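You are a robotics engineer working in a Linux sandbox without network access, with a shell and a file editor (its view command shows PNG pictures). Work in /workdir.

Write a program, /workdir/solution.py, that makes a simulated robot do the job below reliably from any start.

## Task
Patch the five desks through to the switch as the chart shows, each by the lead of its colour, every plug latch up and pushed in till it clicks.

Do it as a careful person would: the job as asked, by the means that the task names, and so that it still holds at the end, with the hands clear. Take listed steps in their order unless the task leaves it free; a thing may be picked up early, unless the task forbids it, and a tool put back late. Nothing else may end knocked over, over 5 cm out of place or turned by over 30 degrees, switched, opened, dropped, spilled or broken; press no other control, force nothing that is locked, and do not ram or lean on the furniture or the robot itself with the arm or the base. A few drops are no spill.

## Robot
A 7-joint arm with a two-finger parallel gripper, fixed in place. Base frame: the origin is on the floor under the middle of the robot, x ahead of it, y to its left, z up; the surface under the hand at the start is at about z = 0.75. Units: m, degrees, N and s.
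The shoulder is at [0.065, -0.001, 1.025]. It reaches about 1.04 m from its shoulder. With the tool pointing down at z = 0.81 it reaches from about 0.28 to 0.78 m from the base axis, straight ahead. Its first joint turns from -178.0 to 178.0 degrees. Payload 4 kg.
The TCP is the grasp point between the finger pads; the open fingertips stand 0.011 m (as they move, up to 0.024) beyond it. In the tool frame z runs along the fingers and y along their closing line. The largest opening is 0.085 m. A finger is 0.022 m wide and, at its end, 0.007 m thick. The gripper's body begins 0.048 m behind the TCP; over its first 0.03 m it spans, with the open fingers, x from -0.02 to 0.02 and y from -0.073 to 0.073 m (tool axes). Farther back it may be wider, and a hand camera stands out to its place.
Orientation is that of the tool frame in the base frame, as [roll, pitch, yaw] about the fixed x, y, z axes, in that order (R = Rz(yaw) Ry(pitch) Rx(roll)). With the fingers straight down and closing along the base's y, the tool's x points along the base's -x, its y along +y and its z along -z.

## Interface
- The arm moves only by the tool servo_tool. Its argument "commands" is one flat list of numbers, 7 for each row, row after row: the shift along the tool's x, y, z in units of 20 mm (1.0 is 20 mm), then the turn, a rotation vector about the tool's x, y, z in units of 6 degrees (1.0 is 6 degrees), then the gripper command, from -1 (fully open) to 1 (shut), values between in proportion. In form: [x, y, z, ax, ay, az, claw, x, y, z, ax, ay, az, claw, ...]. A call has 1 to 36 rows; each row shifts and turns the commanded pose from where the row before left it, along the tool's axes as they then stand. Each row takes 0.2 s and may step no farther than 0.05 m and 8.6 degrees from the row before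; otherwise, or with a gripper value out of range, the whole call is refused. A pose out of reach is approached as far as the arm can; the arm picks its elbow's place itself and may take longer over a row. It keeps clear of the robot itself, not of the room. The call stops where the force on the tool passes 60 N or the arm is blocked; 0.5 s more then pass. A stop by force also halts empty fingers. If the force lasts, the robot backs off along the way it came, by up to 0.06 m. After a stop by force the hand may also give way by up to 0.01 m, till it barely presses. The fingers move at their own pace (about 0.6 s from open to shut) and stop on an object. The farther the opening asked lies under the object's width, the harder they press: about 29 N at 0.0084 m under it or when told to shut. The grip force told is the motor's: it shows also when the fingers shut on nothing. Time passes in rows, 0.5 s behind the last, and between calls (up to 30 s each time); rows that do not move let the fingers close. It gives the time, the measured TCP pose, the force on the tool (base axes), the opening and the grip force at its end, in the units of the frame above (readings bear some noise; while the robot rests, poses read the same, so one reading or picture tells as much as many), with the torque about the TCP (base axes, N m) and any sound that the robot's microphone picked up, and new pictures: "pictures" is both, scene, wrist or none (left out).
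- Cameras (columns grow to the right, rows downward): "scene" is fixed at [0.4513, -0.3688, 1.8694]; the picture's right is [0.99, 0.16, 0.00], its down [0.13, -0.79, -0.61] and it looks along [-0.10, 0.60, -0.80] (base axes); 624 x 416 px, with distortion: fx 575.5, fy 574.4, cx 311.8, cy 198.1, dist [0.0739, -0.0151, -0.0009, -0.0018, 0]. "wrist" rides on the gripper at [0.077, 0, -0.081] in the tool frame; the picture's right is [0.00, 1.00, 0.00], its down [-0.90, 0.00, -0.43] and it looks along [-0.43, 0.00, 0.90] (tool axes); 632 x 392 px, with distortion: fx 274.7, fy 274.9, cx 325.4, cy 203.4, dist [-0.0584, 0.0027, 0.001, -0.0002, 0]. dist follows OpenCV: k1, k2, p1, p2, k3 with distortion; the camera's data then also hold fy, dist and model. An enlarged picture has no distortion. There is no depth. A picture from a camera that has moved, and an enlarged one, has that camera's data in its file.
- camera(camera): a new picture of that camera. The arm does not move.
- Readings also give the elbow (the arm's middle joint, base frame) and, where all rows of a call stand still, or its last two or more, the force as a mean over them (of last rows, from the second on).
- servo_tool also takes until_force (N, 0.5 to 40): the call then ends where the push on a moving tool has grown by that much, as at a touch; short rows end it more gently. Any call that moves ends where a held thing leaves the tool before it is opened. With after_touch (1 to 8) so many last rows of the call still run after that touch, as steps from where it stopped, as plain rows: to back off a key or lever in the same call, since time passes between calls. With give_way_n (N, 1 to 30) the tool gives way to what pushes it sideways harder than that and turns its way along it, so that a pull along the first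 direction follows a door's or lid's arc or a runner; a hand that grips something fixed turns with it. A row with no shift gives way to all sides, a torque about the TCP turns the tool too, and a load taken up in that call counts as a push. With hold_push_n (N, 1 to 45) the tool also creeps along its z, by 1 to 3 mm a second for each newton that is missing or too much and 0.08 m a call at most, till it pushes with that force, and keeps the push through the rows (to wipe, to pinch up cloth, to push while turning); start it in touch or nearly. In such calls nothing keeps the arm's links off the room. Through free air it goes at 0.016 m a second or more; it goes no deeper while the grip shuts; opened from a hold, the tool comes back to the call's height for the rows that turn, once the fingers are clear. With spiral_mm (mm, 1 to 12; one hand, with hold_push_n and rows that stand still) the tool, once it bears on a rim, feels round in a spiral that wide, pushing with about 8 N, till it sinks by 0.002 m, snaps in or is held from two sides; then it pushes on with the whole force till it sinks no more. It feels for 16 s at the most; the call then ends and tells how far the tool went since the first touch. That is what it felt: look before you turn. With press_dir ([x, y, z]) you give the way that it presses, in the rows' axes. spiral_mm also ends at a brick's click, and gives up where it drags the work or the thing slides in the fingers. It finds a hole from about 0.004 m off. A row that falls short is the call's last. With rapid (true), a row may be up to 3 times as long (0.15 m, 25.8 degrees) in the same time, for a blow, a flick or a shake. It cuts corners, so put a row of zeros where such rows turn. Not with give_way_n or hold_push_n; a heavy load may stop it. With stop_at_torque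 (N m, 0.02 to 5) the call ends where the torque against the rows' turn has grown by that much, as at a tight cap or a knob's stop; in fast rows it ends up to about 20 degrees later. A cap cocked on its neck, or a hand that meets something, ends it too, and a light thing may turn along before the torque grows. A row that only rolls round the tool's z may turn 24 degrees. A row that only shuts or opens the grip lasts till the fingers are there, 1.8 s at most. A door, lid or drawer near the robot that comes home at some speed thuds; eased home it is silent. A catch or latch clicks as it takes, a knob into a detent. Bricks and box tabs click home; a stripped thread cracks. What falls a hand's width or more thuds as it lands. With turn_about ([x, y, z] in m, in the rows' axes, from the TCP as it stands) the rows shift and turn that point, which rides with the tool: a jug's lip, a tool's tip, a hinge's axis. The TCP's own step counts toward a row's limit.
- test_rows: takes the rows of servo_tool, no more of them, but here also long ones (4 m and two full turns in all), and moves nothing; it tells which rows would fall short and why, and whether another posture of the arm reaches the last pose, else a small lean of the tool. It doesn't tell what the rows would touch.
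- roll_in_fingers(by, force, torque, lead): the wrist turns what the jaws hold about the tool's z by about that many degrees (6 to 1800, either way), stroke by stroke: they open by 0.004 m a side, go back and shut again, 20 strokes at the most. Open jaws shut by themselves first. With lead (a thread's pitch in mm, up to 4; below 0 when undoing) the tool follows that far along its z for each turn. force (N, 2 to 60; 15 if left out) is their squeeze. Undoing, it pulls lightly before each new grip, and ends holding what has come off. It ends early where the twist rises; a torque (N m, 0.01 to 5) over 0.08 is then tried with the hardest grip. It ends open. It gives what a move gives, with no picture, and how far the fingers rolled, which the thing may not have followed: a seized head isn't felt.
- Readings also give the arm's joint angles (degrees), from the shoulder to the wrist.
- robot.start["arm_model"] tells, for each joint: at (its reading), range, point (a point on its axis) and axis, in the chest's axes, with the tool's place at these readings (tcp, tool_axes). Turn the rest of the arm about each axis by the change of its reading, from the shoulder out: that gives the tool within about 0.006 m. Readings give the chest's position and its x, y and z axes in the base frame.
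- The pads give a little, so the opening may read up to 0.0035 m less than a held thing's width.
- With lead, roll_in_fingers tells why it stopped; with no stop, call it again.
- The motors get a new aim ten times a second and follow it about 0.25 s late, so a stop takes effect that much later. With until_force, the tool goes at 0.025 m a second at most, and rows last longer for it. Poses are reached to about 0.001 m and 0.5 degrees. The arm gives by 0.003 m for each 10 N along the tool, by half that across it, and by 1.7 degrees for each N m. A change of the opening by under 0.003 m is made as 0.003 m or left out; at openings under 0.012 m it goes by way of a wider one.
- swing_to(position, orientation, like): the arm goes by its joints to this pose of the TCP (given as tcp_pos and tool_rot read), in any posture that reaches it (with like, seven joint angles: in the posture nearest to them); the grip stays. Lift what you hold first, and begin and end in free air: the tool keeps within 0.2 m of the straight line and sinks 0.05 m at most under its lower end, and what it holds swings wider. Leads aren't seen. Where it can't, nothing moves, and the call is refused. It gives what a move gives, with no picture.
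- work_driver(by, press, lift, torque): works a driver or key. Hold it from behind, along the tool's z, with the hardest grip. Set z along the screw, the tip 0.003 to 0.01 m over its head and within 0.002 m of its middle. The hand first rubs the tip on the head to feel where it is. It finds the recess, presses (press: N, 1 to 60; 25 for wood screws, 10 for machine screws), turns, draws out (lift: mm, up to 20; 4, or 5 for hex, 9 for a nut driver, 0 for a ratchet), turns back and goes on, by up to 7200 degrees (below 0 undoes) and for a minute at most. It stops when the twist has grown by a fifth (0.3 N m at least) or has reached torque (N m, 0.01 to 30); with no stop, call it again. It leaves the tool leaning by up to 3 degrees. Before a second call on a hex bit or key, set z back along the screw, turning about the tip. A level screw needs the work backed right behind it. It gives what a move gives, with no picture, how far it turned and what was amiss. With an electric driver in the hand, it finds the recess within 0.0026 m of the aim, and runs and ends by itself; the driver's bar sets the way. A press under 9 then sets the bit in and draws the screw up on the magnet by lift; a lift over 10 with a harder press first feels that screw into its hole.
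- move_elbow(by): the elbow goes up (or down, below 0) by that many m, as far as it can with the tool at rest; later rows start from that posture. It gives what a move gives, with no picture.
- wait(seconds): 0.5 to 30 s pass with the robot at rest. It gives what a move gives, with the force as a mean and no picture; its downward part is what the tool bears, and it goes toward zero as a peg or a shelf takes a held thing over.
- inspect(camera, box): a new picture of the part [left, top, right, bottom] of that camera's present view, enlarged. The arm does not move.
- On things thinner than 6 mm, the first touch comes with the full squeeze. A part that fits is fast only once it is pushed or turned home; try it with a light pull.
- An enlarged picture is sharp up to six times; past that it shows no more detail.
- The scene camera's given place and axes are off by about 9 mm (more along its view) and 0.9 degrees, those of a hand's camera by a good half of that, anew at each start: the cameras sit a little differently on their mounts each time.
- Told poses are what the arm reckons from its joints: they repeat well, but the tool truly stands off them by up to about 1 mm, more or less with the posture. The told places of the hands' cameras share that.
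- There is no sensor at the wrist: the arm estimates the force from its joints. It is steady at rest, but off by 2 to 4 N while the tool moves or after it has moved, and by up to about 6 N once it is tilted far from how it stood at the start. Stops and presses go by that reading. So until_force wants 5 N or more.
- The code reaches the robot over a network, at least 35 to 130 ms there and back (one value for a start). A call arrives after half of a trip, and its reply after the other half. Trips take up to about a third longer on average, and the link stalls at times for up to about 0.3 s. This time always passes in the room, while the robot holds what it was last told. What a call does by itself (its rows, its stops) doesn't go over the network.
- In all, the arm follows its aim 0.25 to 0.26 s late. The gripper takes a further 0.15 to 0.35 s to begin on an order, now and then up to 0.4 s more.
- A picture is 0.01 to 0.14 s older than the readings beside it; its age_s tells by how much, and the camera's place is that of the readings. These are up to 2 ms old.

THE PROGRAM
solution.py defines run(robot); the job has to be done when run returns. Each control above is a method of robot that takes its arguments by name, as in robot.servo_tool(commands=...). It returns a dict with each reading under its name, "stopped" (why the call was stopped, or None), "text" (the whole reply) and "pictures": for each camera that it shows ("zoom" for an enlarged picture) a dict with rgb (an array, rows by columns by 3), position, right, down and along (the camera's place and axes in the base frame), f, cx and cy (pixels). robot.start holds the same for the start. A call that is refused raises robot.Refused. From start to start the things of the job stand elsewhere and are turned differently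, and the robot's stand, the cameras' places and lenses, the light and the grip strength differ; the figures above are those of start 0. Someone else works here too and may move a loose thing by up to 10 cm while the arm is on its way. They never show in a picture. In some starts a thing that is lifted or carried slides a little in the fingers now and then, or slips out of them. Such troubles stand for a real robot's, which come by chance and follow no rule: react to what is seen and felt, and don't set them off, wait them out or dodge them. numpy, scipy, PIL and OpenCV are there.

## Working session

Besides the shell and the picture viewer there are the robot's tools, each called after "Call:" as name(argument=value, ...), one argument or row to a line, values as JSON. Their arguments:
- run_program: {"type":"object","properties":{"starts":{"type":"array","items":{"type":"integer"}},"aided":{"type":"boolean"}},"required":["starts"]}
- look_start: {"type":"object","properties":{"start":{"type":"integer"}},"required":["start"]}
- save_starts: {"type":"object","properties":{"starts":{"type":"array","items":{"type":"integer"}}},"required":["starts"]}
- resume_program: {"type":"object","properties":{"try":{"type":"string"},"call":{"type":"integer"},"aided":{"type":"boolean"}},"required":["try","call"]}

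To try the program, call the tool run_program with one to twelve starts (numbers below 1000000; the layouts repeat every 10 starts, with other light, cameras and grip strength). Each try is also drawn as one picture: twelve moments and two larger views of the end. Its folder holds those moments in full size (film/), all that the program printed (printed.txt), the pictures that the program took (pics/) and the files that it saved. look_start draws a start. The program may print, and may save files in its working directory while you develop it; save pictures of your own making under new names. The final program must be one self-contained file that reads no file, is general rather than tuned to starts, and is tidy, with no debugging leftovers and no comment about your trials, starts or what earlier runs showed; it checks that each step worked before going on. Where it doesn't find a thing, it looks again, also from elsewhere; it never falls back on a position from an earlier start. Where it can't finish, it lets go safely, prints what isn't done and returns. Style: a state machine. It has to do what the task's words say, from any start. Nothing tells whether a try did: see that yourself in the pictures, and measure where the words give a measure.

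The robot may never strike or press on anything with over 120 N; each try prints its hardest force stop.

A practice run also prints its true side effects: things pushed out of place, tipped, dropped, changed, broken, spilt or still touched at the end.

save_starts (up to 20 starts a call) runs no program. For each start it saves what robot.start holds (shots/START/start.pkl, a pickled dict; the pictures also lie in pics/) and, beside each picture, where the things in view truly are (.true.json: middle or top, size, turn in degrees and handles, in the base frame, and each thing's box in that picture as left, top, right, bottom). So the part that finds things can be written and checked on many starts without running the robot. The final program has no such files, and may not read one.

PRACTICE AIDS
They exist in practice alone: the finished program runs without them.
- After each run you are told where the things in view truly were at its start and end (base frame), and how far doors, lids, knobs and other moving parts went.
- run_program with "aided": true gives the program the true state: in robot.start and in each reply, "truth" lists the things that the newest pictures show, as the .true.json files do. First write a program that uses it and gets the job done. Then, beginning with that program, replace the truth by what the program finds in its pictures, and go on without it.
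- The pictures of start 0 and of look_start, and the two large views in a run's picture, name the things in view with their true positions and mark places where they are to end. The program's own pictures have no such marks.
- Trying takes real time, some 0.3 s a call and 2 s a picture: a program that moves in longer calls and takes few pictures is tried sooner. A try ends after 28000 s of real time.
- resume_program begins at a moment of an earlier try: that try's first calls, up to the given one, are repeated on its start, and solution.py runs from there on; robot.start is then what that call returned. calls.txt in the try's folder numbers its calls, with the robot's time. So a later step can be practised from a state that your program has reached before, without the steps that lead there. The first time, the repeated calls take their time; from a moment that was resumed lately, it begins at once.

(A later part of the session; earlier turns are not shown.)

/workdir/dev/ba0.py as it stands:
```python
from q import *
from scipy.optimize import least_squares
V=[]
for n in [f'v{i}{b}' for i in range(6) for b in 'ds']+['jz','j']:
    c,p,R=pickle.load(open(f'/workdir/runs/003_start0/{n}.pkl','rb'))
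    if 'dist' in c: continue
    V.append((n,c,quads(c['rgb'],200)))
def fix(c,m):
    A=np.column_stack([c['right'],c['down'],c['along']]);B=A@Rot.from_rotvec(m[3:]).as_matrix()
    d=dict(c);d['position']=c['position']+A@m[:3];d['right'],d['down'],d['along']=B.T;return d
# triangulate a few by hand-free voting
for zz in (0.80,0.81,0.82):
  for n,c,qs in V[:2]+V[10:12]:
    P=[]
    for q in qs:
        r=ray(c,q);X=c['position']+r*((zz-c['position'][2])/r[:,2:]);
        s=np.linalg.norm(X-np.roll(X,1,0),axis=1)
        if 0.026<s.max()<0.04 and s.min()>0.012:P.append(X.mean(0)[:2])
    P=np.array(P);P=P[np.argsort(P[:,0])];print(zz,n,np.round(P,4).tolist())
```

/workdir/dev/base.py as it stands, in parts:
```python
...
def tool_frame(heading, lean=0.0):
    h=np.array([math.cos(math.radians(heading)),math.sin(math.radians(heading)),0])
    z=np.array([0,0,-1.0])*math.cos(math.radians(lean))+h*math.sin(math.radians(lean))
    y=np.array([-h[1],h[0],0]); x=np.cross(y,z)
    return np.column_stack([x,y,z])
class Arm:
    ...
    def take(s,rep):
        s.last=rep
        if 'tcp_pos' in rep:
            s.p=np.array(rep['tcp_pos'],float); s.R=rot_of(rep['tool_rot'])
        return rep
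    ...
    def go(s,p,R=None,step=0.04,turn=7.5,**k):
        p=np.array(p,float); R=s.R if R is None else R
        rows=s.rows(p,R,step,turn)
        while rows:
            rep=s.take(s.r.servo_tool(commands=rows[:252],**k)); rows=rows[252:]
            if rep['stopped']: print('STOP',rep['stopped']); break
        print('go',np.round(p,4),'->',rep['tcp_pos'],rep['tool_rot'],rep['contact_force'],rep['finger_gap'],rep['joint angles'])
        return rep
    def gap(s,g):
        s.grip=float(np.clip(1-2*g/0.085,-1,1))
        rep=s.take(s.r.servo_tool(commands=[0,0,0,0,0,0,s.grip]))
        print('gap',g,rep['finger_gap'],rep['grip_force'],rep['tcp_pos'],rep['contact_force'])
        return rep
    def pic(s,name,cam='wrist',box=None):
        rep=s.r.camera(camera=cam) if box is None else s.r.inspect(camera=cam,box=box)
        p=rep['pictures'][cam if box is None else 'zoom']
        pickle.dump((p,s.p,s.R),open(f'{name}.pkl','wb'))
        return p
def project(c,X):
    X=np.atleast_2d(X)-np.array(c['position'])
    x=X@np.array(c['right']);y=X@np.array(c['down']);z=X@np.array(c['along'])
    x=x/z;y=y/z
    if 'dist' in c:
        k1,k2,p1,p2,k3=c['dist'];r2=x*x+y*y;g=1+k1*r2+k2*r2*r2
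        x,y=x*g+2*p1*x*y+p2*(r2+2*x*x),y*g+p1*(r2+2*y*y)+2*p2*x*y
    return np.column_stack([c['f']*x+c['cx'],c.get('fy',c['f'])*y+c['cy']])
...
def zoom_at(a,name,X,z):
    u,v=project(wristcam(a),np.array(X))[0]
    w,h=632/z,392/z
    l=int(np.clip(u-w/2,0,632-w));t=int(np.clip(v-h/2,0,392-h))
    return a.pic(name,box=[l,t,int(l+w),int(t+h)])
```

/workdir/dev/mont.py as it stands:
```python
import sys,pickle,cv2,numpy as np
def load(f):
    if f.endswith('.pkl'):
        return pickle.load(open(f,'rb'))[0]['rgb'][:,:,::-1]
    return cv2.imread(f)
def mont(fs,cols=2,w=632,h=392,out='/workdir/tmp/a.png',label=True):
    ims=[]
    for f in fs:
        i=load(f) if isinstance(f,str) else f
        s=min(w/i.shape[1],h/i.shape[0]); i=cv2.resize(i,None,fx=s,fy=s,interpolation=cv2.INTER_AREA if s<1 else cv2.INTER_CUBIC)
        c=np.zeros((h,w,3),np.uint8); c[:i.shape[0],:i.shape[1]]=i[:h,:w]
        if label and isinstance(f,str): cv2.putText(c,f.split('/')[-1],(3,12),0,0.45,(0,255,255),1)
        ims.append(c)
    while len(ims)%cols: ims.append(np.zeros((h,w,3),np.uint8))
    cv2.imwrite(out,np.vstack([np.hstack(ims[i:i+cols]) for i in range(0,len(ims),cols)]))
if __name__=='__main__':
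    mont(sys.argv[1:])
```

```bash
cd /workdir/dev; cat > ba1.py <<'EOF'
exec(open('ba0.py').read().split('# triang')[0])
names='pitch jz jw jh lb lz lw lh'.split()
def model(x):
    pitch,jz,jw,jh,lb,lz,lw,lh=x[12:20];out=[]
    for b in range(2):
        cx,cy,yaw=x[6+3*b:9+3*b];n=np.array([np.cos(yaw),np.sin(yaw),0]);t=np.array([n[1],-n[0],0]);z=np.array([0,0,1.])
        for i in range(6):
            o=np.array([cx,cy,0])+t*(i-2.5)*pitch
            out.append([o+z*jz+t*jw/2*a+z*jh/2*c for a,c in((-1,-1),(1,-1),(1,1),(-1,1))])
            out.append([o+z*lz+n*lb+t*lw/2*a+n*lh/2*c for a,c in((-1,-1),(1,-1),(1,1),(-1,1))])
    return np.array(out)
x=np.array([0]*6+[0.391-.011,0.566-.011,np.pi/4,0.592-.011,0.363-.011,np.pi/4,0.036,0.78,0.019,0.018,0.015,0.82,0.032,0.02])
def assoc(x,tol):
    M=model(x);obs=[]
    for k,(n,c,qs) in enumerate(V):
        P=project(fix(c,x[:6]),M.reshape(-1,3)).reshape(-1,4,2)
        for j,p in enumerate(P):
            best=None
            for q in qs:
                for qq in (q,q[::-1]):
                  for r in range(4):
                    e=np.abs(np.roll(qq,r,0)-p).max()+2*np.abs((np.roll(qq,r,0)-qq.mean(0))-(p-p.mean(0))).max()
                    if best is None or e<best[0]:best=(e,np.roll(qq,r,0))
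            if best and best[0]<tol: obs.append((k,j,best[1]))
    return obs
def res(x,obs):
    M=model(x);C=[fix(v[1],x[:6]) for v in V]
    return np.concatenate([(project(C[k],M[j])-q).ravel() for k,j,q in obs]+[x[:3]/0.01,x[3:6]/0.02])
for tol in(40,30,20,12,8):
    obs=assoc(x,tol)
    x=least_squares(res,x,args=(obs,),loss='cauchy',f_scale=1,x_scale=0.001).x
    r=res(x,obs);print(tol,len(obs),np.median(np.abs(r)),np.round(x[:3]*1e3,2),np.round(np.degrees(x[3:6]),2),np.round(x[6:12],4),dict(zip(names,np.round(x[12:],4).tolist())))
for k in range(len(V)):
    rr=r[:-6].reshape(-1,4,2)[[i for i,o in enumerate(obs) if o[0]==k]]
    if len(rr):print(V[k][0],len(rr),np.round(rr.mean((0,1)),2),np.round(rr.std((0,1)),2))
pickle.dump((x,[fix(v[1],x[:6]) for v in V]),open('../tmp/ba.pkl','wb'))
EOF
python3 ba1.py
```

```text
40 116 0.2493414817276971 [ 1.38 -2.59 -8.53] [ 0.37  0.38 -0.09] [0.3752 0.563  0.788  0.5887 0.3506 0.7885] {'pitch': 0.0382, 'jz': 0.7822, 'jw': 0.0194, 'jh': 0.019, 'lb': 0.0152, 'lz': 0.8116, 'lw': 0.0335, 'lh': 0.0226}
30 112 0.24328038459954726 [ 1.37 -2.57 -8.53] [ 0.37  0.38 -0.09] [0.3752 0.563  0.788  0.5887 0.3506 0.7885] {'pitch': 0.0382, 'jz': 0.7822, 'jw': 0.0194, 'jh': 0.019, 'lb': 0.0152, 'lz': 0.8116, 'lw': 0.0335, 'lh': 0.0226}
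20 111 0.23835321530404485 [ 1.38 -2.57 -8.54] [ 0.37  0.38 -0.09] [0.3752 0.563  0.788  0.5887 0.3506 0.7885] {'pitch': 0.0382, 'jz': 0.7822, 'jw': 0.0194, 'jh': 0.019, 'lb': 0.0152, 'lz': 0.8116, 'lw': 0.0335, 'lh': 0.0226}
12 111 0.23835119831274199 [ 1.38 -2.57 -8.54] [ 0.37  0.38 -0.09] [0.3752 0.563  0.788  0.5887 0.3506 0.7885] {'pitch': 0.0382, 'jz': 0.7822, 'jw': 0.0194, 'jh': 0.019, 'lb': 0.0152, 'lz': 0.8116, 'lw': 0.0335, 'lh': 0.0226}
8 109 0.23814544125122694 [ 1.4  -2.58 -8.53] [ 0.37  0.37 -0.09] [0.3752 0.563  0.7879 0.5887 0.3506 0.7885] {'pitch': 0.0382, 'jz': 0.7822, 'jw': 0.0194, 'jh': 0.019, 'lb': 0.0152, 'lz': 0.8116, 'lw': 0.0335, 'lh': 0.0226}
v0d 11 [ 0.08 -0.11] [0.18 0.3 ]
v0s 12 [ 0.03 -0.17] [0.17 0.09]
v1d 8 [-1.63  0.26] [0.73 0.27]
v1s 11 [-0.2   0.19] [0.34 0.16]
v2d 6 [ 0.08 -0.12] [0.15 0.16]
v2s 5 [ 0.22 -0.33] [0.2  0.25]
v3d 8 [0.4  0.39] [0.24 0.13]
v3s 8 [-0.16  0.15] [0.41 0.2 ]
v4d 10 [-1.02 -0.29] [0.38 0.19]
v4s 12 [-0.28 -0.02] [0.59 0.25]
v5d 12 [0.96 0.04] [0.34 0.17]
v5s 6 [1.07 0.08] [0.15 0.15]
```

```bash
cd /workdir/dev; cat > m1.py <<'EOF'
exec(open('ba0.py').read().split('# triang')[0])
from mont import mont
x,C=pickle.load(open('../tmp/ba.pkl','rb'))
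def rect(c,o,u,v,w,h,s):
    a,b=np.meshgrid(np.arange(-w/2,w/2,s),np.arange(-h/2,h/2,s))
    P=project(c,(o+a[...,None]*u+b[...,None]*v).reshape(-1,3)).astype(np.float32).reshape(a.shape+(2,))
    im=cv2.remap(c['rgb'],P[...,0],P[...,1],cv2.INTER_CUBIC)
    return im
def grid(im,s,step=0.005):
    im=np.clip(im[:,:,::-1]*1.6,0,255).astype(np.uint8).copy();h,w=im.shape[:2]
    for k in range(-40,41):
        u=int(round(w/2+k*step/s));v=int(round(h/2+k*step/s))
        cv2.line(im,(u,0),(u,12 if k else 30),(0,255,255));cv2.line(im,(0,v),(12 if k else 30,v),(0,255,255))
    return im
cx,cy,yaw=x[6:9];n=np.array([np.cos(yaw),np.sin(yaw),0]);t=np.array([n[1],-n[0],0]);z=np.array([0,0,1.])
o=np.array([cx,cy,x[13]])+t*0.5*0.0382
ims=[grid(rect(C[-1],o,t,-z,0.07,0.07,0.0001),0.0001)]
c=fix(pickle.load(open('../runs/002_start0/plugs_z.pkl','rb'))[0],x[:6])
h=np.radians(124);d=np.array([np.cos(h),np.sin(h),0]);l=np.array([-d[1],d[0],0])
ims.append(grid(rect(c,np.array([0.34,0.232,0.762]),d,-l,0.07,0.07,0.0001),0.0001))
c=fix(pickle.load(open('../runs/002_start0/plug_z.pkl','rb'))[0],x[:6])
ims.append(grid(rect(c,np.array([0.34,0.232,0.762]),d,-l,0.07,0.07,0.0001),0.0001))
c=C[8];h=np.radians(-43);d=np.array([np.cos(h),np.sin(h),0]);l=np.array([-d[1],d[0],0])
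ims.append(grid(rect(c,np.array([0.392,0.475,0.756])-l*0.007,d,-z,0.07,0.07,0.0001),0.0001))
mont(ims,2,700,700)
EOF
python3 m1.py
```

```text
(no output)
```

View /workdir/tmp/a.png

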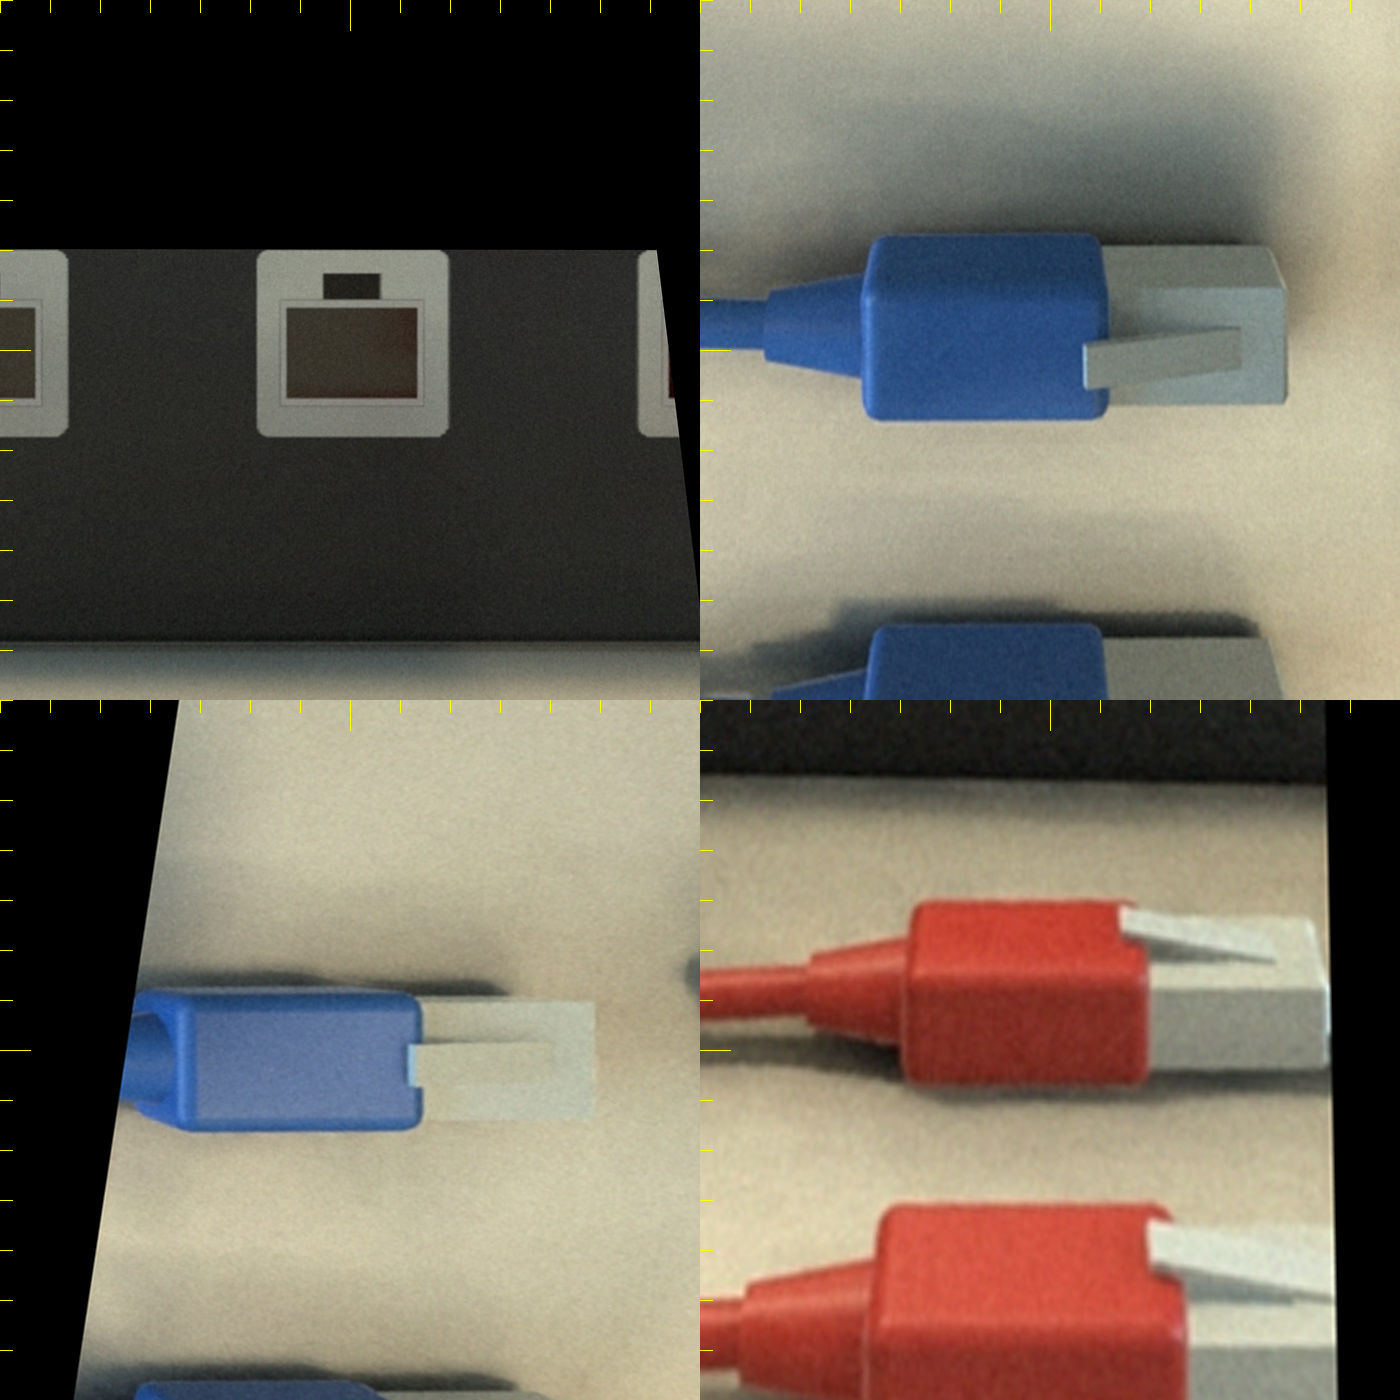

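```bash
cd /workdir; cat >> dev/base.py <<'EOF'
def hd(R): return math.degrees(math.atan2(-R[0,1],R[1,1]))
def wrap(a): return (a+180)%360-180
def goh(a,p,h,lean=0,short=False,**k):
    """turn the way that joint 7 allows"""
    p=np.array(p,float);h0=hd(a.R);d=wrap(h-h0)
    if not short:
        az=lambda p:math.degrees(math.atan2(p[1],p[0]-0.065))
        rel0=wrap(h0-az(a.p)+180);q7=a.last['joint angles'][6]
        rel0+=360*round((q7-rel0)/360)
        rel1=wrap(h-az(p)+180)
        d=rel1-rel0+az(p)-az(a.p)
    n=int(abs(d)//120)+1;p0=a.p.copy()
    for i in range(1,n+1): rep=a.go(p0+(p-p0)*i/n,tool_frame(h0+d*i/n,lean),**k)
    return rep
EOF
cat > dev/e3.py <<'EOF'
def run(robot):
    a=Arm(robot)
    B={'D':(0.3752,0.563,0.788),'S':(0.5887,0.3506,0.7885)}
    def jack(b,i):
        cx,cy,yaw=B[b];n=np.array([np.cos(yaw),np.sin(yaw),0]);t=np.array([n[1],-n[0],0])
        return np.array([cx,cy,0.780])+t*(i-2.5)*0.0381,n,math.degrees(yaw)
    a.gap(0.014)
    goh(a,[0.40,0.32,0.80],0)
    rep=a.go([0.40,0.32,0.76],until_force=6);print(rep['text'])
    a.go([0.40,0.32,0.86]);a.gap(0.030)
    a.go([0.40,0.32,0.80])
    rep=a.go([0.40,0.32,0.76],until_force=6)
    a.go([0.40,0.32,0.90])
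    goh(a,[0.363,0.444,0.90],-43)
    rep=robot.camera(camera='wrist');print(rep['truth'])
    def plug(c,h,b,i,tag):
        d=np.array([math.cos(math.radians(h)),math.sin(math.radians(h)),0])
        g=np.array([c[0],c[1],0.7755])-d*0.005
        goh(a,g+[0,0,0.1],h)
        a.go(g+[0,0,0.03]);a.pic(tag+'pre');a.go(g)
        a.gap(0.0);a.pic(tag+'held');zoom_at(a,tag+'heldz',a.p+a.R@[-0.008,0,0.019],4)
        a.go(g+[0,0,0.06],step=0.015)
        J,n,yaw=jack(b,i)
        P=J+[0,0,0.0195]-n*(0.0315+0.012)
        goh(a,P-n*0.03+[0,0,0.04],yaw,short=True,step=0.02,turn=5)
        a.go(P);a.pic(tag+'at','scene');a.go(P);zoom_at(a,tag+'z',J,4)
        a.go(P+n*0.009);zoom_at(a,tag+'z2',J,4)
        for k in range(9):
            rep=a.go(P+n*(0.012+0.003*k),until_force=25);print(rep['text'])
            if 'click' in rep['text'] or rep['stopped']:break
        zoom_at(a,tag+'in',J,4)
        a.gap(0.028);a.go(a.p+[0,0,0.08]);a.pic(tag+'after');rep=robot.camera(camera='scene')
        print([t for t in rep['truth'] if 'plug' in t['name'] and 'red' in t['name']])
        return rep
    plug([0.363,0.444],-43,'S',3,'r1')
EOF
cat dev/base.py dev/e3.py > solution.py
```

```text
(no output)
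```

Call:
run_program(
  starts=[0],
  aided=true,
)

```text
start 0: the program ran to its end; ended at 44 s after 36 calls; force stops 0; side effects: none; picture: runs/004_start0/film.png
truly, at the start (base frame, m): yellow patch lead middle [0.587, 0.305, 0.753]; yellow plug middle [0.453, 0.385, 0.756], turned 62.0 degrees; yellow plug middle [0.472, 0.422, 0.756], turned 62.0 degrees; blue patch lead middle [0.447, 0.111, 0.753]; blue plug middle [0.34, 0.232, 0.756], turned 34.0 degrees; blue plug middle [0.375, 0.255, 0.756], turned 34.0 degrees; red patch lead middle [0.26, 0.569, 0.753]; red plug middle [0.363, 0.444, 0.756], turned -133.0 degrees; red plug middle [0.392, 0.475, 0.756], turned -133.0 degrees; green patch lead middle [0.116, 0.514, 0.753]; green plug middle [0.257, 0.434, 0.756], turned -112.0 degrees; green plug middle [0.272, 0.473, 0.756], turned -112.0 degrees; orange patch lead middle [0.147, 0.363, 0.752]; orange plug middle [0.287, 0.282, 0.756], turned -113.0 degrees; orange plug middle [0.303, 0.321, 0.756], turned -113.0 degrees
truly, at the end (base frame, m): yellow patch lead middle [0.587, 0.305, 0.753]; yellow plug middle [0.452, 0.385, 0.756], turned 62.0 degrees; yellow plug middle [0.472, 0.422, 0.756], turned 62.0 degrees; blue patch lead middle [0.447, 0.111, 0.753]; blue plug middle [0.34, 0.232, 0.756], turned 34.0 degrees; blue plug middle [0.375, 0.255, 0.756], turned 34.0 degrees; red patch lead middle [0.394, 0.327, 0.758]; red plug middle [0.58, 0.312, 0.758], turned -86.0 degrees; red plug middle [0.483, 0.477, 0.756], turned -51.0 degrees; green patch lead middle [0.127, 0.508, 0.753]; green plug middle [0.263, 0.428, 0.756], turned -111.0 degrees; green plug middle [0.28, 0.451, 0.756], turned -117.0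 degrees; orange patch lead middle [0.16, 0.35, 0.752]; orange plug middle [0.282, 0.251, 0.756], turned -121.0 degrees; orange plug middle [0.317, 0.295, 0.756], turned -113.0 degrees; patch chart middle [0.615, 0.625, 0.883], turned -45.0 degrees
006], [0.0, 1.0, 0.0005], [-0.0006, -0.0005, 1.0]]
go [0.5864 0.3212 0.7995] -> [0.5801, 0.3143, 0.7987] [-179.7, -3.7, -135.3] [-21.9, -18.4, 6.2] 0.0141 [16.4, 62.1, -37.5, 61.0, 35.6, 71.0, 173.1]
time_s: 37.8
tcp_pos: [0.5801, 0.3143, 0.7987]
tool_rot: [-179.7, -3.7, -135.3]
contact_force: [-21.9, -18.4, 6.2]
torque: [-0.6, 0.0, 0.03]
finger_gap: 0.0141
grip_force: 28.7
joint angles: [16.4, 62.1, -37.5, 61.0, 35.6, 71.0, 173.1]
elbow: [0.4169, 0.0981, 1.2249]
joints allow a turn about the tool's z of: [360.0, -10.0]
chest position: [-0.0006, -0.0004, 1.0247]
chest axes: [[1.0, 0.0, 0.0006], [0.0, 1.0, 0.0005], [-0.0006, -0.0005, 1.0]]
go [0.5885 0.3233 0.7995] -> [0.5805, 0.3151, 0.7991] [-179.6, -5.9, -135.3] [-22.6, -18.6, 2.3] 0.0141 [17.7, 63.7, -37.4, 57.1, 35.5, 75.1, 174.0]
time_s: 38.9
tcp_pos: [0.5805, 0.3151, 0.7991]
tool_rot: [-179.6, -5.9, -135.3]
contact_force: [-22.6, -18.6, 2.3]
torque: [-0.41, 0.1, 0.05]
finger_gap: 0.0141
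grip_force: 29.1
joint angles: [17.7, 63.7, -37.4, 57.1, 35.5, 75.1, 174.0]
elbow: [0.4201, 0.1079, 1.2149]
joints allow a turn about the tool's z of: [360.0, 0.0]
chest position: [-0.0005, -0.0004, 1.0247]
chest axes: [[1.0, 0.0, 0.0006], [0.0, 1.0, 0.0005], [-0.0006, -0.0005, 1.0]]
STOP stopped in row 1: the arm was blocked; the commanded pose is now the measured one
go [0.5906 0.3255 0.7995] -> [0.5813, 0.3164, 0.8001] [-179.5, -8.7, -135.3] [-1.2, 2.0, 0.0] 0.0141 [19.5, 65.4, -36.5, 52.0, 34.6, 80.0, 175.6]
time_s: 40.5
tcp_pos: [0.5813, 0.3164, 0.8001]
tool_rot: [-179.5, -8.7, -135.3]
contact_force: [-1.2, 2.0, 0.0]
torque: [-0.24, -0.22, 0.28]
finger_gap: 0.0141
grip_force: 29.2
joint angles: [19.5, 65.4, -36.5, 52.0, 34.6, 80.0, 175.6]
elbow: [0.4208, 0.1209, 1.2029]
joints allow a turn about the tool's z of: [360.0, 0.0]
chest position: [0.0001, 0.0002, 1.0249]
chest axes: [[1.0, 0.0001, 0.0], [-0.0001, 1.0, 0.0], [0.0, 0.0, 1.0]]
stops so far: 1
stopped in row 1: the arm was blocked; the commanded pose is now the measured one
gap 0.028 0.0279 0.0 [0.5811, 0.3161, 0.8007] [-0.9, 2.0, 1.0]
go [0.5811 0.3161 0.8807] -> [0.5812, 0.3171, 0.8778] [-179.5, -8.7, -135.3] [0.0, 1.2, 1.0] 0.0279 [18.6, 62.5, -44.6, 46.4, 38.7, 90.8, 175.3]
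[{'name': 'red plug', 'centre': [0.58, 0.312, 0.758], 'size': [0.014, 0.012, 0.053], 'yaw': -86.0, 'tilt': 91, 'foot_top_z': [0.752, 0.765]}, {'name': 'red plug', 'centre': [0.483, 0.477, 0.756], 'size': [0.014, 0.012, 0.053], 'yaw': -51.0, 'tilt': 90, 'foot_top_z': [0.75, 0.762]}]
```

```bash
cd /workdir/runs/004_start0; grep -E '^(go|gap|STOP)' printed.txt | cut -c1-170; sed -n 3,22p printed.txt | cut -c1-200;  python3 ../../dev/mont.py r1pre.pkl r1heldz.pkl r1at.pkl r1z.pkl r1z2.pkl r1in.pkl
```

```text
gap 0.014 0.0141 0.0 [0.1048, 0.3613, 1.1053] [-0.1, 0.2, 0.0]
go [0.4  0.32 0.8 ] -> [0.3994, 0.3206, 0.8006] [179.9, 0.1, 179.8] [0.0, 1.1, 1.2] 0.0141 [47.2, 39.0, 6.0, 101.4, -5.9, 39.8, 141.8]
STOP stopped in row 2: the force on the tool changed by as much as was asked; the commanded pose now lies on the row's line, as far along as the tool got
go [0.4  0.32 0.76] -> [0.3999, 0.3195, 0.7752] [-180.0, 0.1, 179.8] [0.0, 0.4, 2.6] 0.0137 [46.4, 41.8, 5.1, 102.2, -5.7, 36.3, 141.7]
go [0.4  0.32 0.86] -> [0.4012, 0.3203, 0.8593] [179.9, 0.1, 179.8] [0.0, 1.2, 1.0] 0.0141 [47.2, 33.3, 6.2, 98.1, -4.6, 48.7, 140.8]
gap 0.03 0.0296 0.2 [0.4011, 0.3203, 0.8593] [0.0, 0.9, 1.2]
go [0.4  0.32 0.8 ] -> [0.3997, 0.3201, 0.8011] [179.9, 0.1, 179.8] [-1.3, 0.5, 0.3] 0.03 [46.2, 38.9, 4.6, 101.3, -4.6, 39.8, 140.7]
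STOP stopped in row 2: the force on the tool changed by as much as was asked; the commanded pose now lies on the row's line, as far along as the tool got
go [0.4  0.32 0.76] -> [0.3995, 0.3202, 0.7743] [179.9, 0.1, 179.8] [0.2, 1.6, 2.3] 0.03 [45.7, 41.8, 3.8, 102.2, -4.3, 36.0, 140.4]
go [0.4  0.32 0.9 ] -> [0.4004, 0.3194, 0.8989] [179.9, 0.1, 179.8] [-0.8, 1.9, 1.4] 0.0296 [46.3, 29.8, 4.9, 95.5, -3.0, 54.8, 139.5]
go [0.363 0.444 0.9  ] -> [0.3635, 0.4435, 0.9012] [-179.9, -0.2, 137.2] [0.5, 1.2, 0.9] 0.03 [64.0, 38.3, 15.0, 80.0, -10.6, 63.2, 90.0]
go [0.3593 0.4474 0.8755] -> [0.3588, 0.4486, 0.8742] [-180.0, 0.5, 137.2] [0.9, 2.5, 1.5] 0.03 [64.8, 40.3, 14.6, 81.6, -10.4, 59.5, 88.9]
go [0.3593 0.4474 0.8055] -> [0.3597, 0.4471, 0.8062] [-180.0, 0.2, 137.1] [-0.4, 0.8, 1.7] 0.03 [64.3, 45.7, 14.0, 85.6, -12.8, 50.3, 91.0]
go [0.3593 0.4474 0.7755] -> [0.3591, 0.4475, 0.7747] [-180.0, 0.2, 137.1] [-2.0, 1.6, 4.9] 0.03 [63.7, 48.6, 12.9, 86.5, -13.1, 46.4, 91.2]
gap 0.0 0.0141 28.2 [0.3596, 0.4477, 0.7755] [-1.0, 2.4, 4.1]
go [0.3593 0.4474 0.8355] -> [0.3582, 0.4476, 0.8346] [-180.0, 0.2, 137.1] [0.4, 0.9, -0.1] 0.0141 [64.0, 43.2, 13.2, 84.3, -11.0, 53.8, 89.4]
go [0.5504 0.285  0.8395] -> [0.55, 0.2844, 0.8403] [-179.9, -0.1, -135.1] [-0.2, 1.9, 1.8] 0.0141 [13.5, 50.3, -32.4, 75.8, 28.1, 61.8, 175.2]
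go [0.5715 0.3063 0.7995] -> [0.5714, 0.3069, 0.7992] [-179.9, -0.1, -135.1] [-0.4, 1.1, 3.0] 0.0141 [13.5, 58.6, -38.0, 69.7, 36.2, 63.3, 171.1]
go [0.5715 0.3063 0.7995] -> [0.5712, 0.3063, 0.8004] [-179.9, -0.1, -135.1] [-0.1, 1.0, 3.0] 0.0141 [13.4, 58.5, -38.0, 69.8, 36.1, 63.3, 171.1]
go [0.5779 0.3127 0.7995] -> [0.5794, 0.3118, 0.7991] [-179.9, -0.1, -135.1] [-0.6, 1.4, 2.2] 0.0141 [14.1, 59.7, -37.9, 67.1, 36.1, 64.5, 171.9]
go [0.58   0.3148 0.7995] -> [0.5788, 0.3129, 0.7994] [-179.8, -0.4, -135.2] [-3.0, -2.7, 1.5] 0.0141 [14.5, 59.8, -37.8, 66.7, 36.0, 65.1, 171.7]
go [0.5821 0.317  0.7995] -> [0.5789, 0.3131, 0.7996] [-179.8, -0.9, -135.3] [-10.4, -9.7, 5.0] 0.0141 [14.8, 60.1, -37.7, 65.8, 35.9, 66.0, 171.8]
go [0.5842 0.3191 0.7995] -> [0.5793, 0.3136, 0.7987] [-179.8, -1.9, -135.4] [-20.2, -18.0, 8.4] 0.0141 [15.4, 60.9, -37.6, 63.9, 35.7, 67.8, 172.4]
go [0.5864 0.3212 0.7995] -> [0.5801, 0.3143, 0.7987] [-179.7, -3.7, -135.3] [-21.9, -18.4, 6.2] 0.0141 [16.4, 62.1, -37.5, 61.0, 35.6, 71.0, 173.1]
go [0.5885 0.3233 0.7995] -> [0.5805, 0.3151, 0.7991] [-179.6, -5.9, -135.3] [-22.6, -18.6, 2.3] 0.0141 [17.7, 63.7, -37.4, 57.1, 35.5, 75.1, 174.0]
STOP stopped in row 1: the arm was blocked; the commanded pose is now the measured one
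go [0.5906 0.3255 0.7995] -> [0.5813, 0.3164, 0.8001] [-179.5, -8.7, -135.3] [-1.2, 2.0, 0.0] 0.0141 [19.5, 65.4, -36.5, 52.0, 34.6, 80.0, 175.6]
gap 0.028 0.0279 0.0 [0.5811, 0.3161, 0.8007] [-0.9, 2.0, 1.0]
go [0.5811 0.3161 0.8807] -> [0.5812, 0.3171, 0.8778] [-179.5, -8.7, -135.3] [0.0, 1.2, 1.0] 0.0279 [18.6, 62.5, -44.6, 46.4, 38.7, 90.8, 175.3]
STOP stopped in row 2: the force on the tool changed by as much as was asked; the commanded pose now lies on the row's line, as far along as the tool got
go [0.4  0.32 0.76] -> [0.3999, 0.3195, 0.7752] [-180.0, 0.1, 179.8] [0.0, 0.4, 2.6] 0.0137 [46.4, 41.8, 5.1, 102.2, -5.7, 36.3, 141.7]
time_s: 7.3
tcp_pos: [0.3999, 0.3195, 0.7752]
tool_rot: [-180.0, 0.1, 179.8]
contact_force: [0.0, 0.4, 2.6]
torque: [-0.1, -0.07, 0.12]
finger_gap: 0.0137
grip_force: 0.1
joint angles: [46.4, 41.8, 5.1, 102.2, -5.7, 36.3, 141.7]
elbow: [0.2571, 0.2, 1.3381]
joints allow a turn about the tool's z of: [360.0, -90.0]
chest position: [-0.0, 0.0002, 1.0248]
chest axes: [[1.0, 0.0, 0.0], [0.0, 1.0, 0.0], [0.0, 0.0, 1.0]]
stopped in row 2: the force on the tool changed by as much as was asked; the commanded pose now lies on the row's line, as far along as the tool got
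go [0.4  0.32 0.86] -> [0.4012, 0.3203, 0.8593] [179.9, 0.1, 179.8] [0.0, 1.2, 1.0] 0.0141 [47.2, 33.3, 6.2, 98.1, -4.6, 48.7, 140.8]
gap 0.03 0.0296 0.2 [0.4011, 0.3203, 0.8593] [0.0, 0.9, 1.2]
go [0.4  0.32 0.8 ] -> [0.3997, 0.3201, 0.8011] [179.9, 0.1, 179.8] [-1.3, 0.5, 0.3] 0.03 [46.2, 38.9, 4.6, 101.3, -4.6, 39.8, 140.7]
STOP stopped in row 2: the force on the tool changed by as much as was asked; the commanded pose now lies on the row's line, as far along as the tool got
go [0.4  0.32 0.76] -> [0.3995, 0.3202, 0.7743] [179.9, 0.1, 179.8] [0.2, 1.6, 2.3] 0.03 [45.7, 41.8, 3.8, 102.2, -4.3, 36.0, 140.4]
```

View /workdir/tmp/a.png

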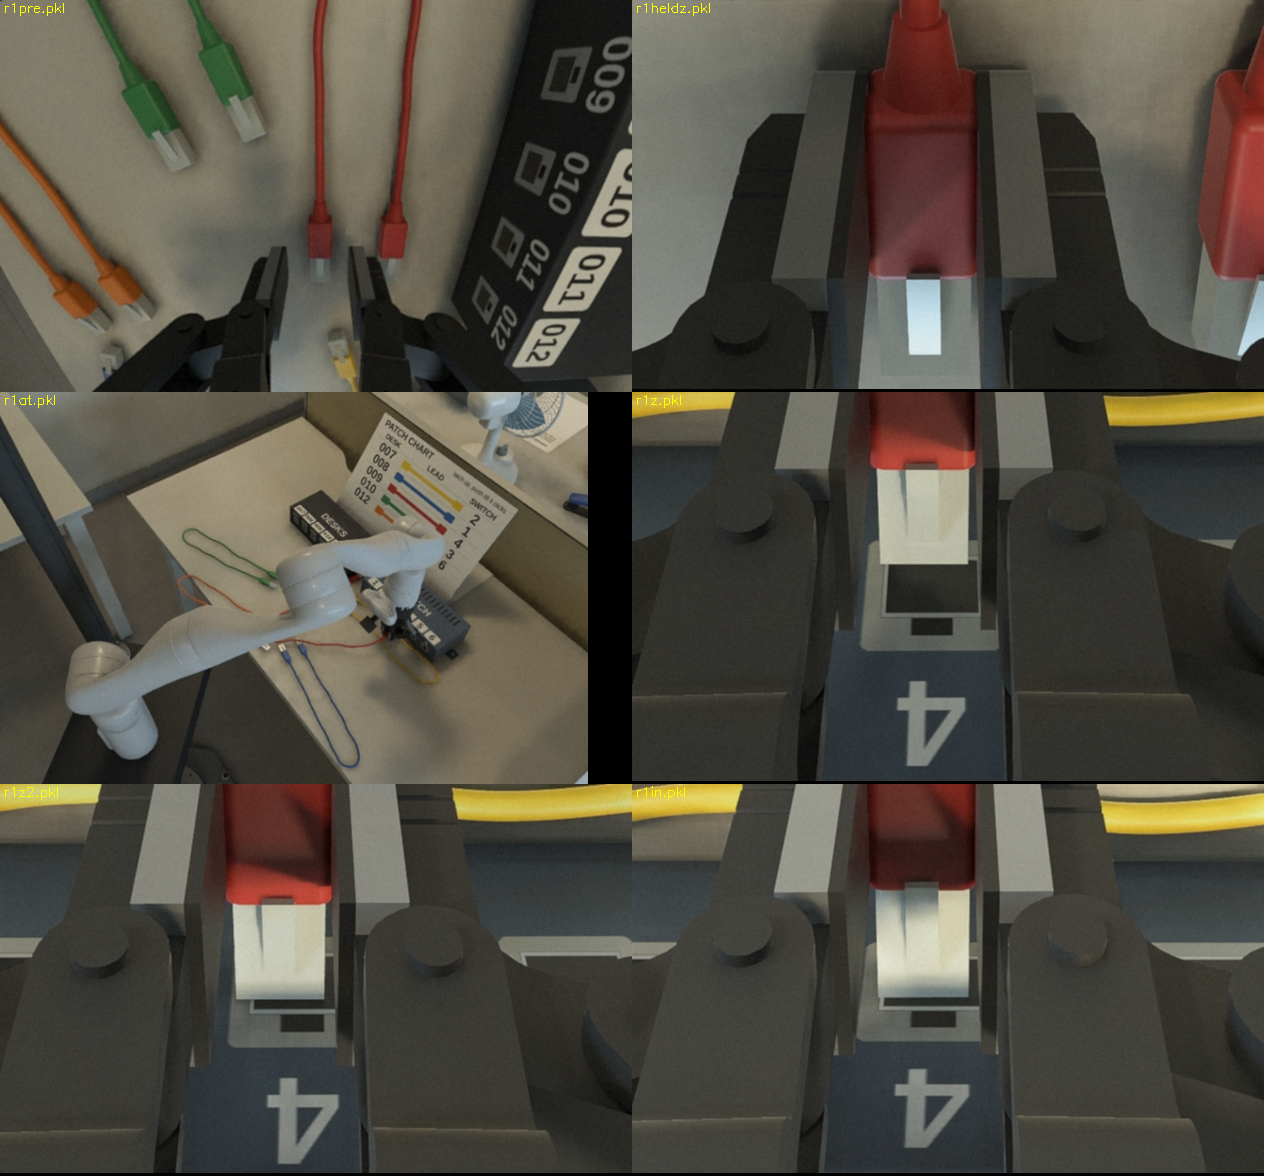

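View /workdir/runs/004_start0/film.png

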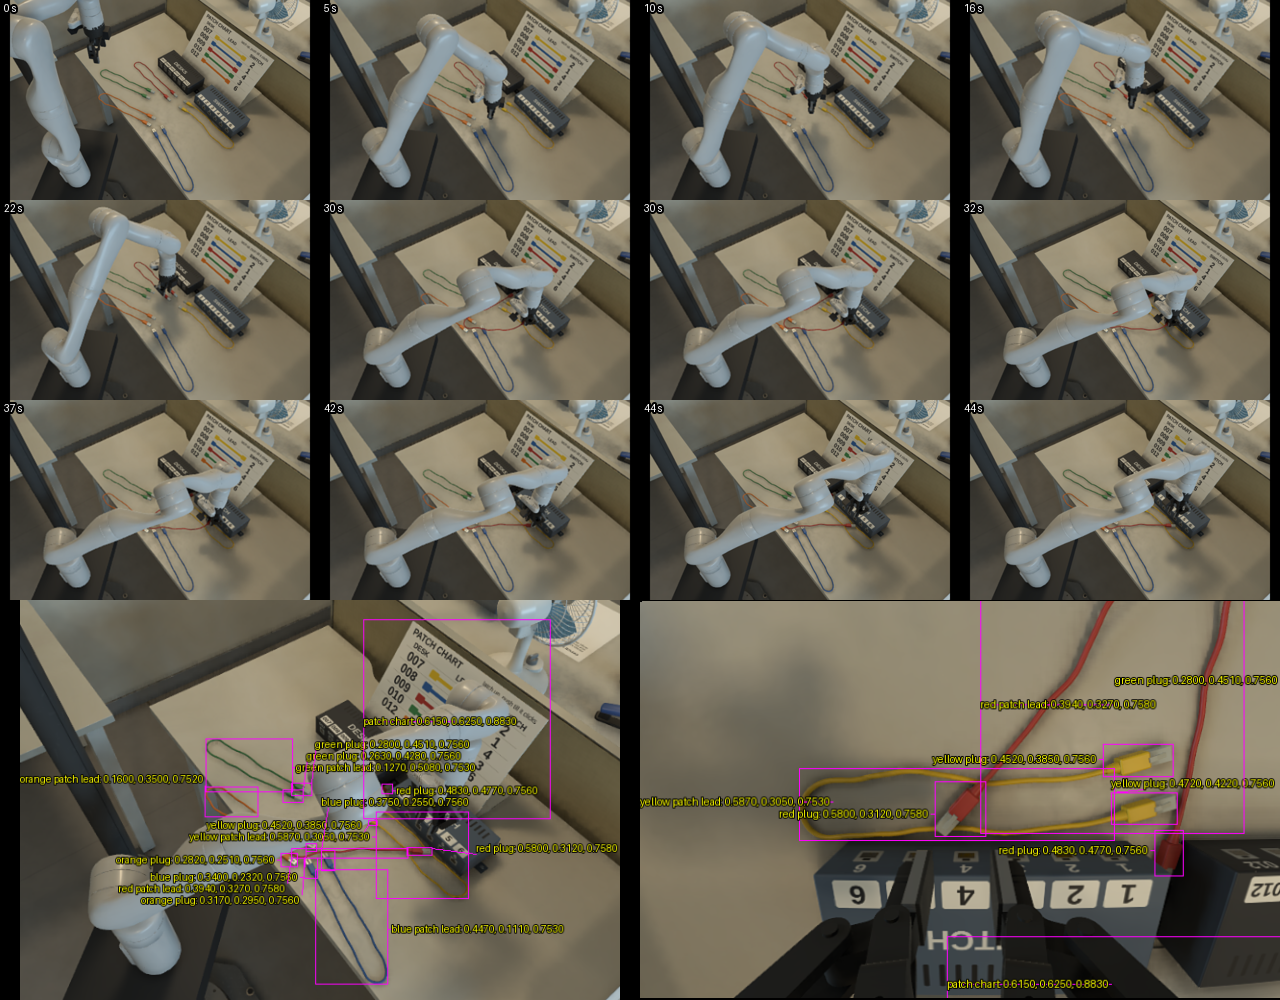

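```bash
cd /workdir; cat > dev/e4.py <<'EOF'
def run(robot):
    a=Arm(robot)
    a.gap(0.014)
    goh(a,[0.40,0.50,0.85],45)
    p0=a.p.copy();R0=a.R.copy();cmd=np.zeros(3)
    def st(d,n=1,**k):
        nonlocal cmd
        rep=a.take(robot.servo_tool(commands=[d[0]/20/n,d[1]/20/n,d[2]/20/n,0,0,0,a.grip]*n,**k));cmd=cmd+d
        print(d,n,k,'cmd',np.round(cmd,2),'err',np.round(R0.T@(a.p-p0)*1e3-cmd,2),rep['tool_rot'],rep['contact_force'],rep['time_s'])
    for i in range(2): st([0,0,0])
    a.take(robot.wait(seconds=2));print(np.round(R0.T@(a.p-p0)*1e3-cmd,2))
    for i in range(6): st([0,0.3,0])
    for i in range(6): st([0,-0.3,0])
    for i in range(4): st([0,0,0.3])
    for i in range(4): st([0,0,-0.3])
    for i in range(3): st([-9,0,0])
    st([0,0,0]);st([27,0,0]);st([0,0,0]);st([0,0,0],5)
    st([-27,0,0],9);st([27,0,0],9);st([-27,0,0],27);st([27,0,0],27)
    st([0,30,0]);st([0,-30,0]);st([0,0,-30]);st([0,0,30]);st([0,0,0])
    st([-10,0,0],1,until_force=10);st([10,0,0],1,until_force=10);st([0,0,0])
EOF
cat dev/base.py dev/e4.py > solution.py
```

```text
(no output)
```

Call:
run_program(
  starts=[0],
  aided=true,
)

```text
start 0: the program ran to its end; ended at 57 s after 44 calls; force stops 0; side effects: none; picture: runs/005_start0/film.png
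truly, at the start (base frame, m): yellow patch lead middle [0.587, 0.305, 0.753]; yellow plug middle [0.453, 0.385, 0.756], turned 62.0 degrees; yellow plug middle [0.472, 0.422, 0.756], turned 62.0 degrees; blue patch lead middle [0.447, 0.111, 0.753]; blue plug middle [0.34, 0.232, 0.756], turned 34.0 degrees; blue plug middle [0.375, 0.255, 0.756], turned 34.0 degrees; red patch lead middle [0.26, 0.569, 0.753]; red plug middle [0.363, 0.444, 0.756], turned -133.0 degrees; red plug middle [0.392, 0.475, 0.756], turned -133.0 degrees; green patch lead middle [0.116, 0.514, 0.753]; green plug middle [0.257, 0.434, 0.756], turned -112.0 degrees; green plug middle [0.272, 0.473, 0.756], turned -112.0 degrees; orange patch lead middle [0.147, 0.363, 0.752]; orange plug middle [0.287, 0.282, 0.756], turned -113.0 degrees; orange plug middle [0.303, 0.321, 0.756], turned -113.0 degrees
truly, at the end (base frame, m): yellow patch lead middle [0.587, 0.305, 0.753]; yellow plug middle [0.453, 0.385, 0.756], turned 62.0 degrees; yellow plug middle [0.472, 0.422, 0.756], turned 62.0 degrees; blue patch lead middle [0.447, 0.111, 0.753]; blue plug middle [0.34, 0.232, 0.756], turned 34.0 degrees; blue plug middle [0.375, 0.255, 0.756], turned 34.0 degrees; red patch lead middle [0.26, 0.569, 0.753]; red plug middle [0.363, 0.444, 0.756], turned -133.0 degrees; red plug middle [0.392, 0.475, 0.756], turned -133.0 degrees; green patch lead middle [0.116, 0.514, 0.753]; green plug middle [0.257, 0.434, 0.756], turned -112.0 degrees; green plug middle [0.272, 0.473, 0.756], turned -112.0 degrees; orange patch lead middle [0.147, 0.363, 0.752]; orange plug middle [0.287, 0.282, 0.756], turned -113.0 degrees; orange plug middle [0.303, 0.321, 0.756], turned -113.0 degrees; patch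 chart middle [0.615, 0.625, 0.883], turned -45.0 degrees
, 0.8] 20.8
[0, 0, 0.3] 1 {} cmd [ 0.  -0.   1.2] err [ 1.34 -0.35  0.51] [180.0, -0.1, -134.9] [0.5, 1.7, 0.7] 21.6
[0, 0, -0.3] 1 {} cmd [ 0.  -0.   0.9] err [ 1.19 -0.21  0.61] [180.0, -0.1, -134.9] [0.7, 1.9, 0.7] 22.4
[0, 0, -0.3] 1 {} cmd [ 0.  -0.   0.6] err [ 1.06 -0.21 -0.19] [180.0, -0.1, -134.9] [0.7, 2.2, 1.0] 23.2
[0, 0, -0.3] 1 {} cmd [ 0.  -0.   0.3] err [ 1.06 -0.21  0.11] [180.0, -0.1, -134.9] [0.8, 2.0, 1.0] 24.0
[0, 0, -0.3] 1 {} cmd [ 0. -0. -0.] err [ 1.06 -0.21  0.41] [180.0, -0.1, -134.9] [0.9, 2.0, 0.9] 24.8
[-9, 0, 0] 1 {} cmd [-9. -0. -0.] err [ 1.08  0.27 -0.54] [180.0, -0.1, -134.9] [0.6, 0.8, 0.4] 25.6
[-9, 0, 0] 1 {} cmd [-18.  -0.  -0.] err [ 0.89  0.25 -0.09] [180.0, -0.1, -134.9] [1.2, 0.9, 0.4] 26.5
[-9, 0, 0] 1 {} cmd [-27.  -0.  -0.] err [ 1.05 -0.54 -0.54] [180.0, -0.1, -134.9] [0.7, 2.2, 0.4] 27.5
[0, 0, 0] 1 {} cmd [-27.  -0.  -0.] err [ 1.05 -0.4  -0.74] [180.0, -0.1, -134.9] [0.5, 2.2, 0.6] 28.3
[27, 0, 0] 1 {} cmd [ 0. -0. -0.] err [1.13 0.43 0.31] [180.0, 0.0, -134.9] [0.4, 2.5, -0.5] 29.1
[0, 0, 0] 1 {} cmd [ 0. -0. -0.] err [ 0.92 -0.07 -0.2 ] [180.0, -0.1, -134.9] [0.4, 2.2, -0.7] 29.9
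[0, 0, 0] 5 {} cmd [ 0. -0. -0.] err [ 0.92 -0.07 -0.2 ] [180.0, -0.1, -134.9] [0.5, 2.4, -0.8] 31.5
[-27, 0, 0] 9 {} cmd [-27.  -0.  -0.] err [ 0.9  -0.26  0.66] [180.0, -0.2, -134.9] [-0.6, 1.0, 2.1] 33.9
[27, 0, 0] 9 {} cmd [ 0. -0. -0.] err [1.55 0.43 0.11] [180.0, -0.1, -134.9] [-0.6, 1.7, 0.1] 36.2
[-27, 0, 0] 27 {} cmd [-27.  -0.  -0.] err [ 1.33  0.31 -0.23] [180.0, -0.1, -134.9] [-1.6, 1.4, 0.6] 42.2
[27, 0, 0] 27 {} cmd [ 0. -0. -0.] err [0.42 0.43 0.1 ] [180.0, -0.1, -134.9] [0.4, 1.7, 3.2] 48.2
[0, 30, 0] 1 {} cmd [ 0. 30. -0.] err [ 0.8  -0.02 -0.1 ] [180.0, -0.1, -134.9] [-0.6, -0.3, 1.8] 49.8
[0, -30, 0] 1 {} cmd [ 0.  0. -0.] err [ 0.78 -0.07  0.1 ] [179.8, -0.1, -134.8] [-0.5, 0.8, 0.8] 50.6
[0, 0, -30] 1 {} cmd [  0.   0. -30.] err [1.07 0.64 0.81] [-180.0, -0.1, -134.9] [0.8, 1.1, -0.4] 52.1
[0, 0, 30] 1 {} cmd [0. 0. 0.] err [ 0.57  0.57 -0.5 ] [-180.0, 0.0, -134.9] [0.2, 2.5, 2.0] 53.1
[0, 0, 0] 1 {} cmd [0. 0. 0.] err [0.92 0.21 0.4 ] [-180.0, -0.1, -134.9] [0.9, 2.7, 1.7] 53.9
[-10, 0, 0] 1 {'until_force': 10} cmd [-10.   0.   0.] err [ 1.37 -0.58  0.75] [-180.0, -0.1, -134.9] [0.6, 1.8, 2.0] 55.0
[10, 0, 0] 1 {'until_force': 10} cmd [0. 0. 0.] err [ 1.41 -0.28  0.01] [-180.0, 0.0, -134.9] [1.1, 1.0, 2.2] 56.0
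[0, 0, 0] 1 {} cmd [0. 0. 0.] err [ 1.2  -0.35  0.11] [-180.0, -0.1, -134.9] [1.2, 1.2, 2.0] 56.8
```

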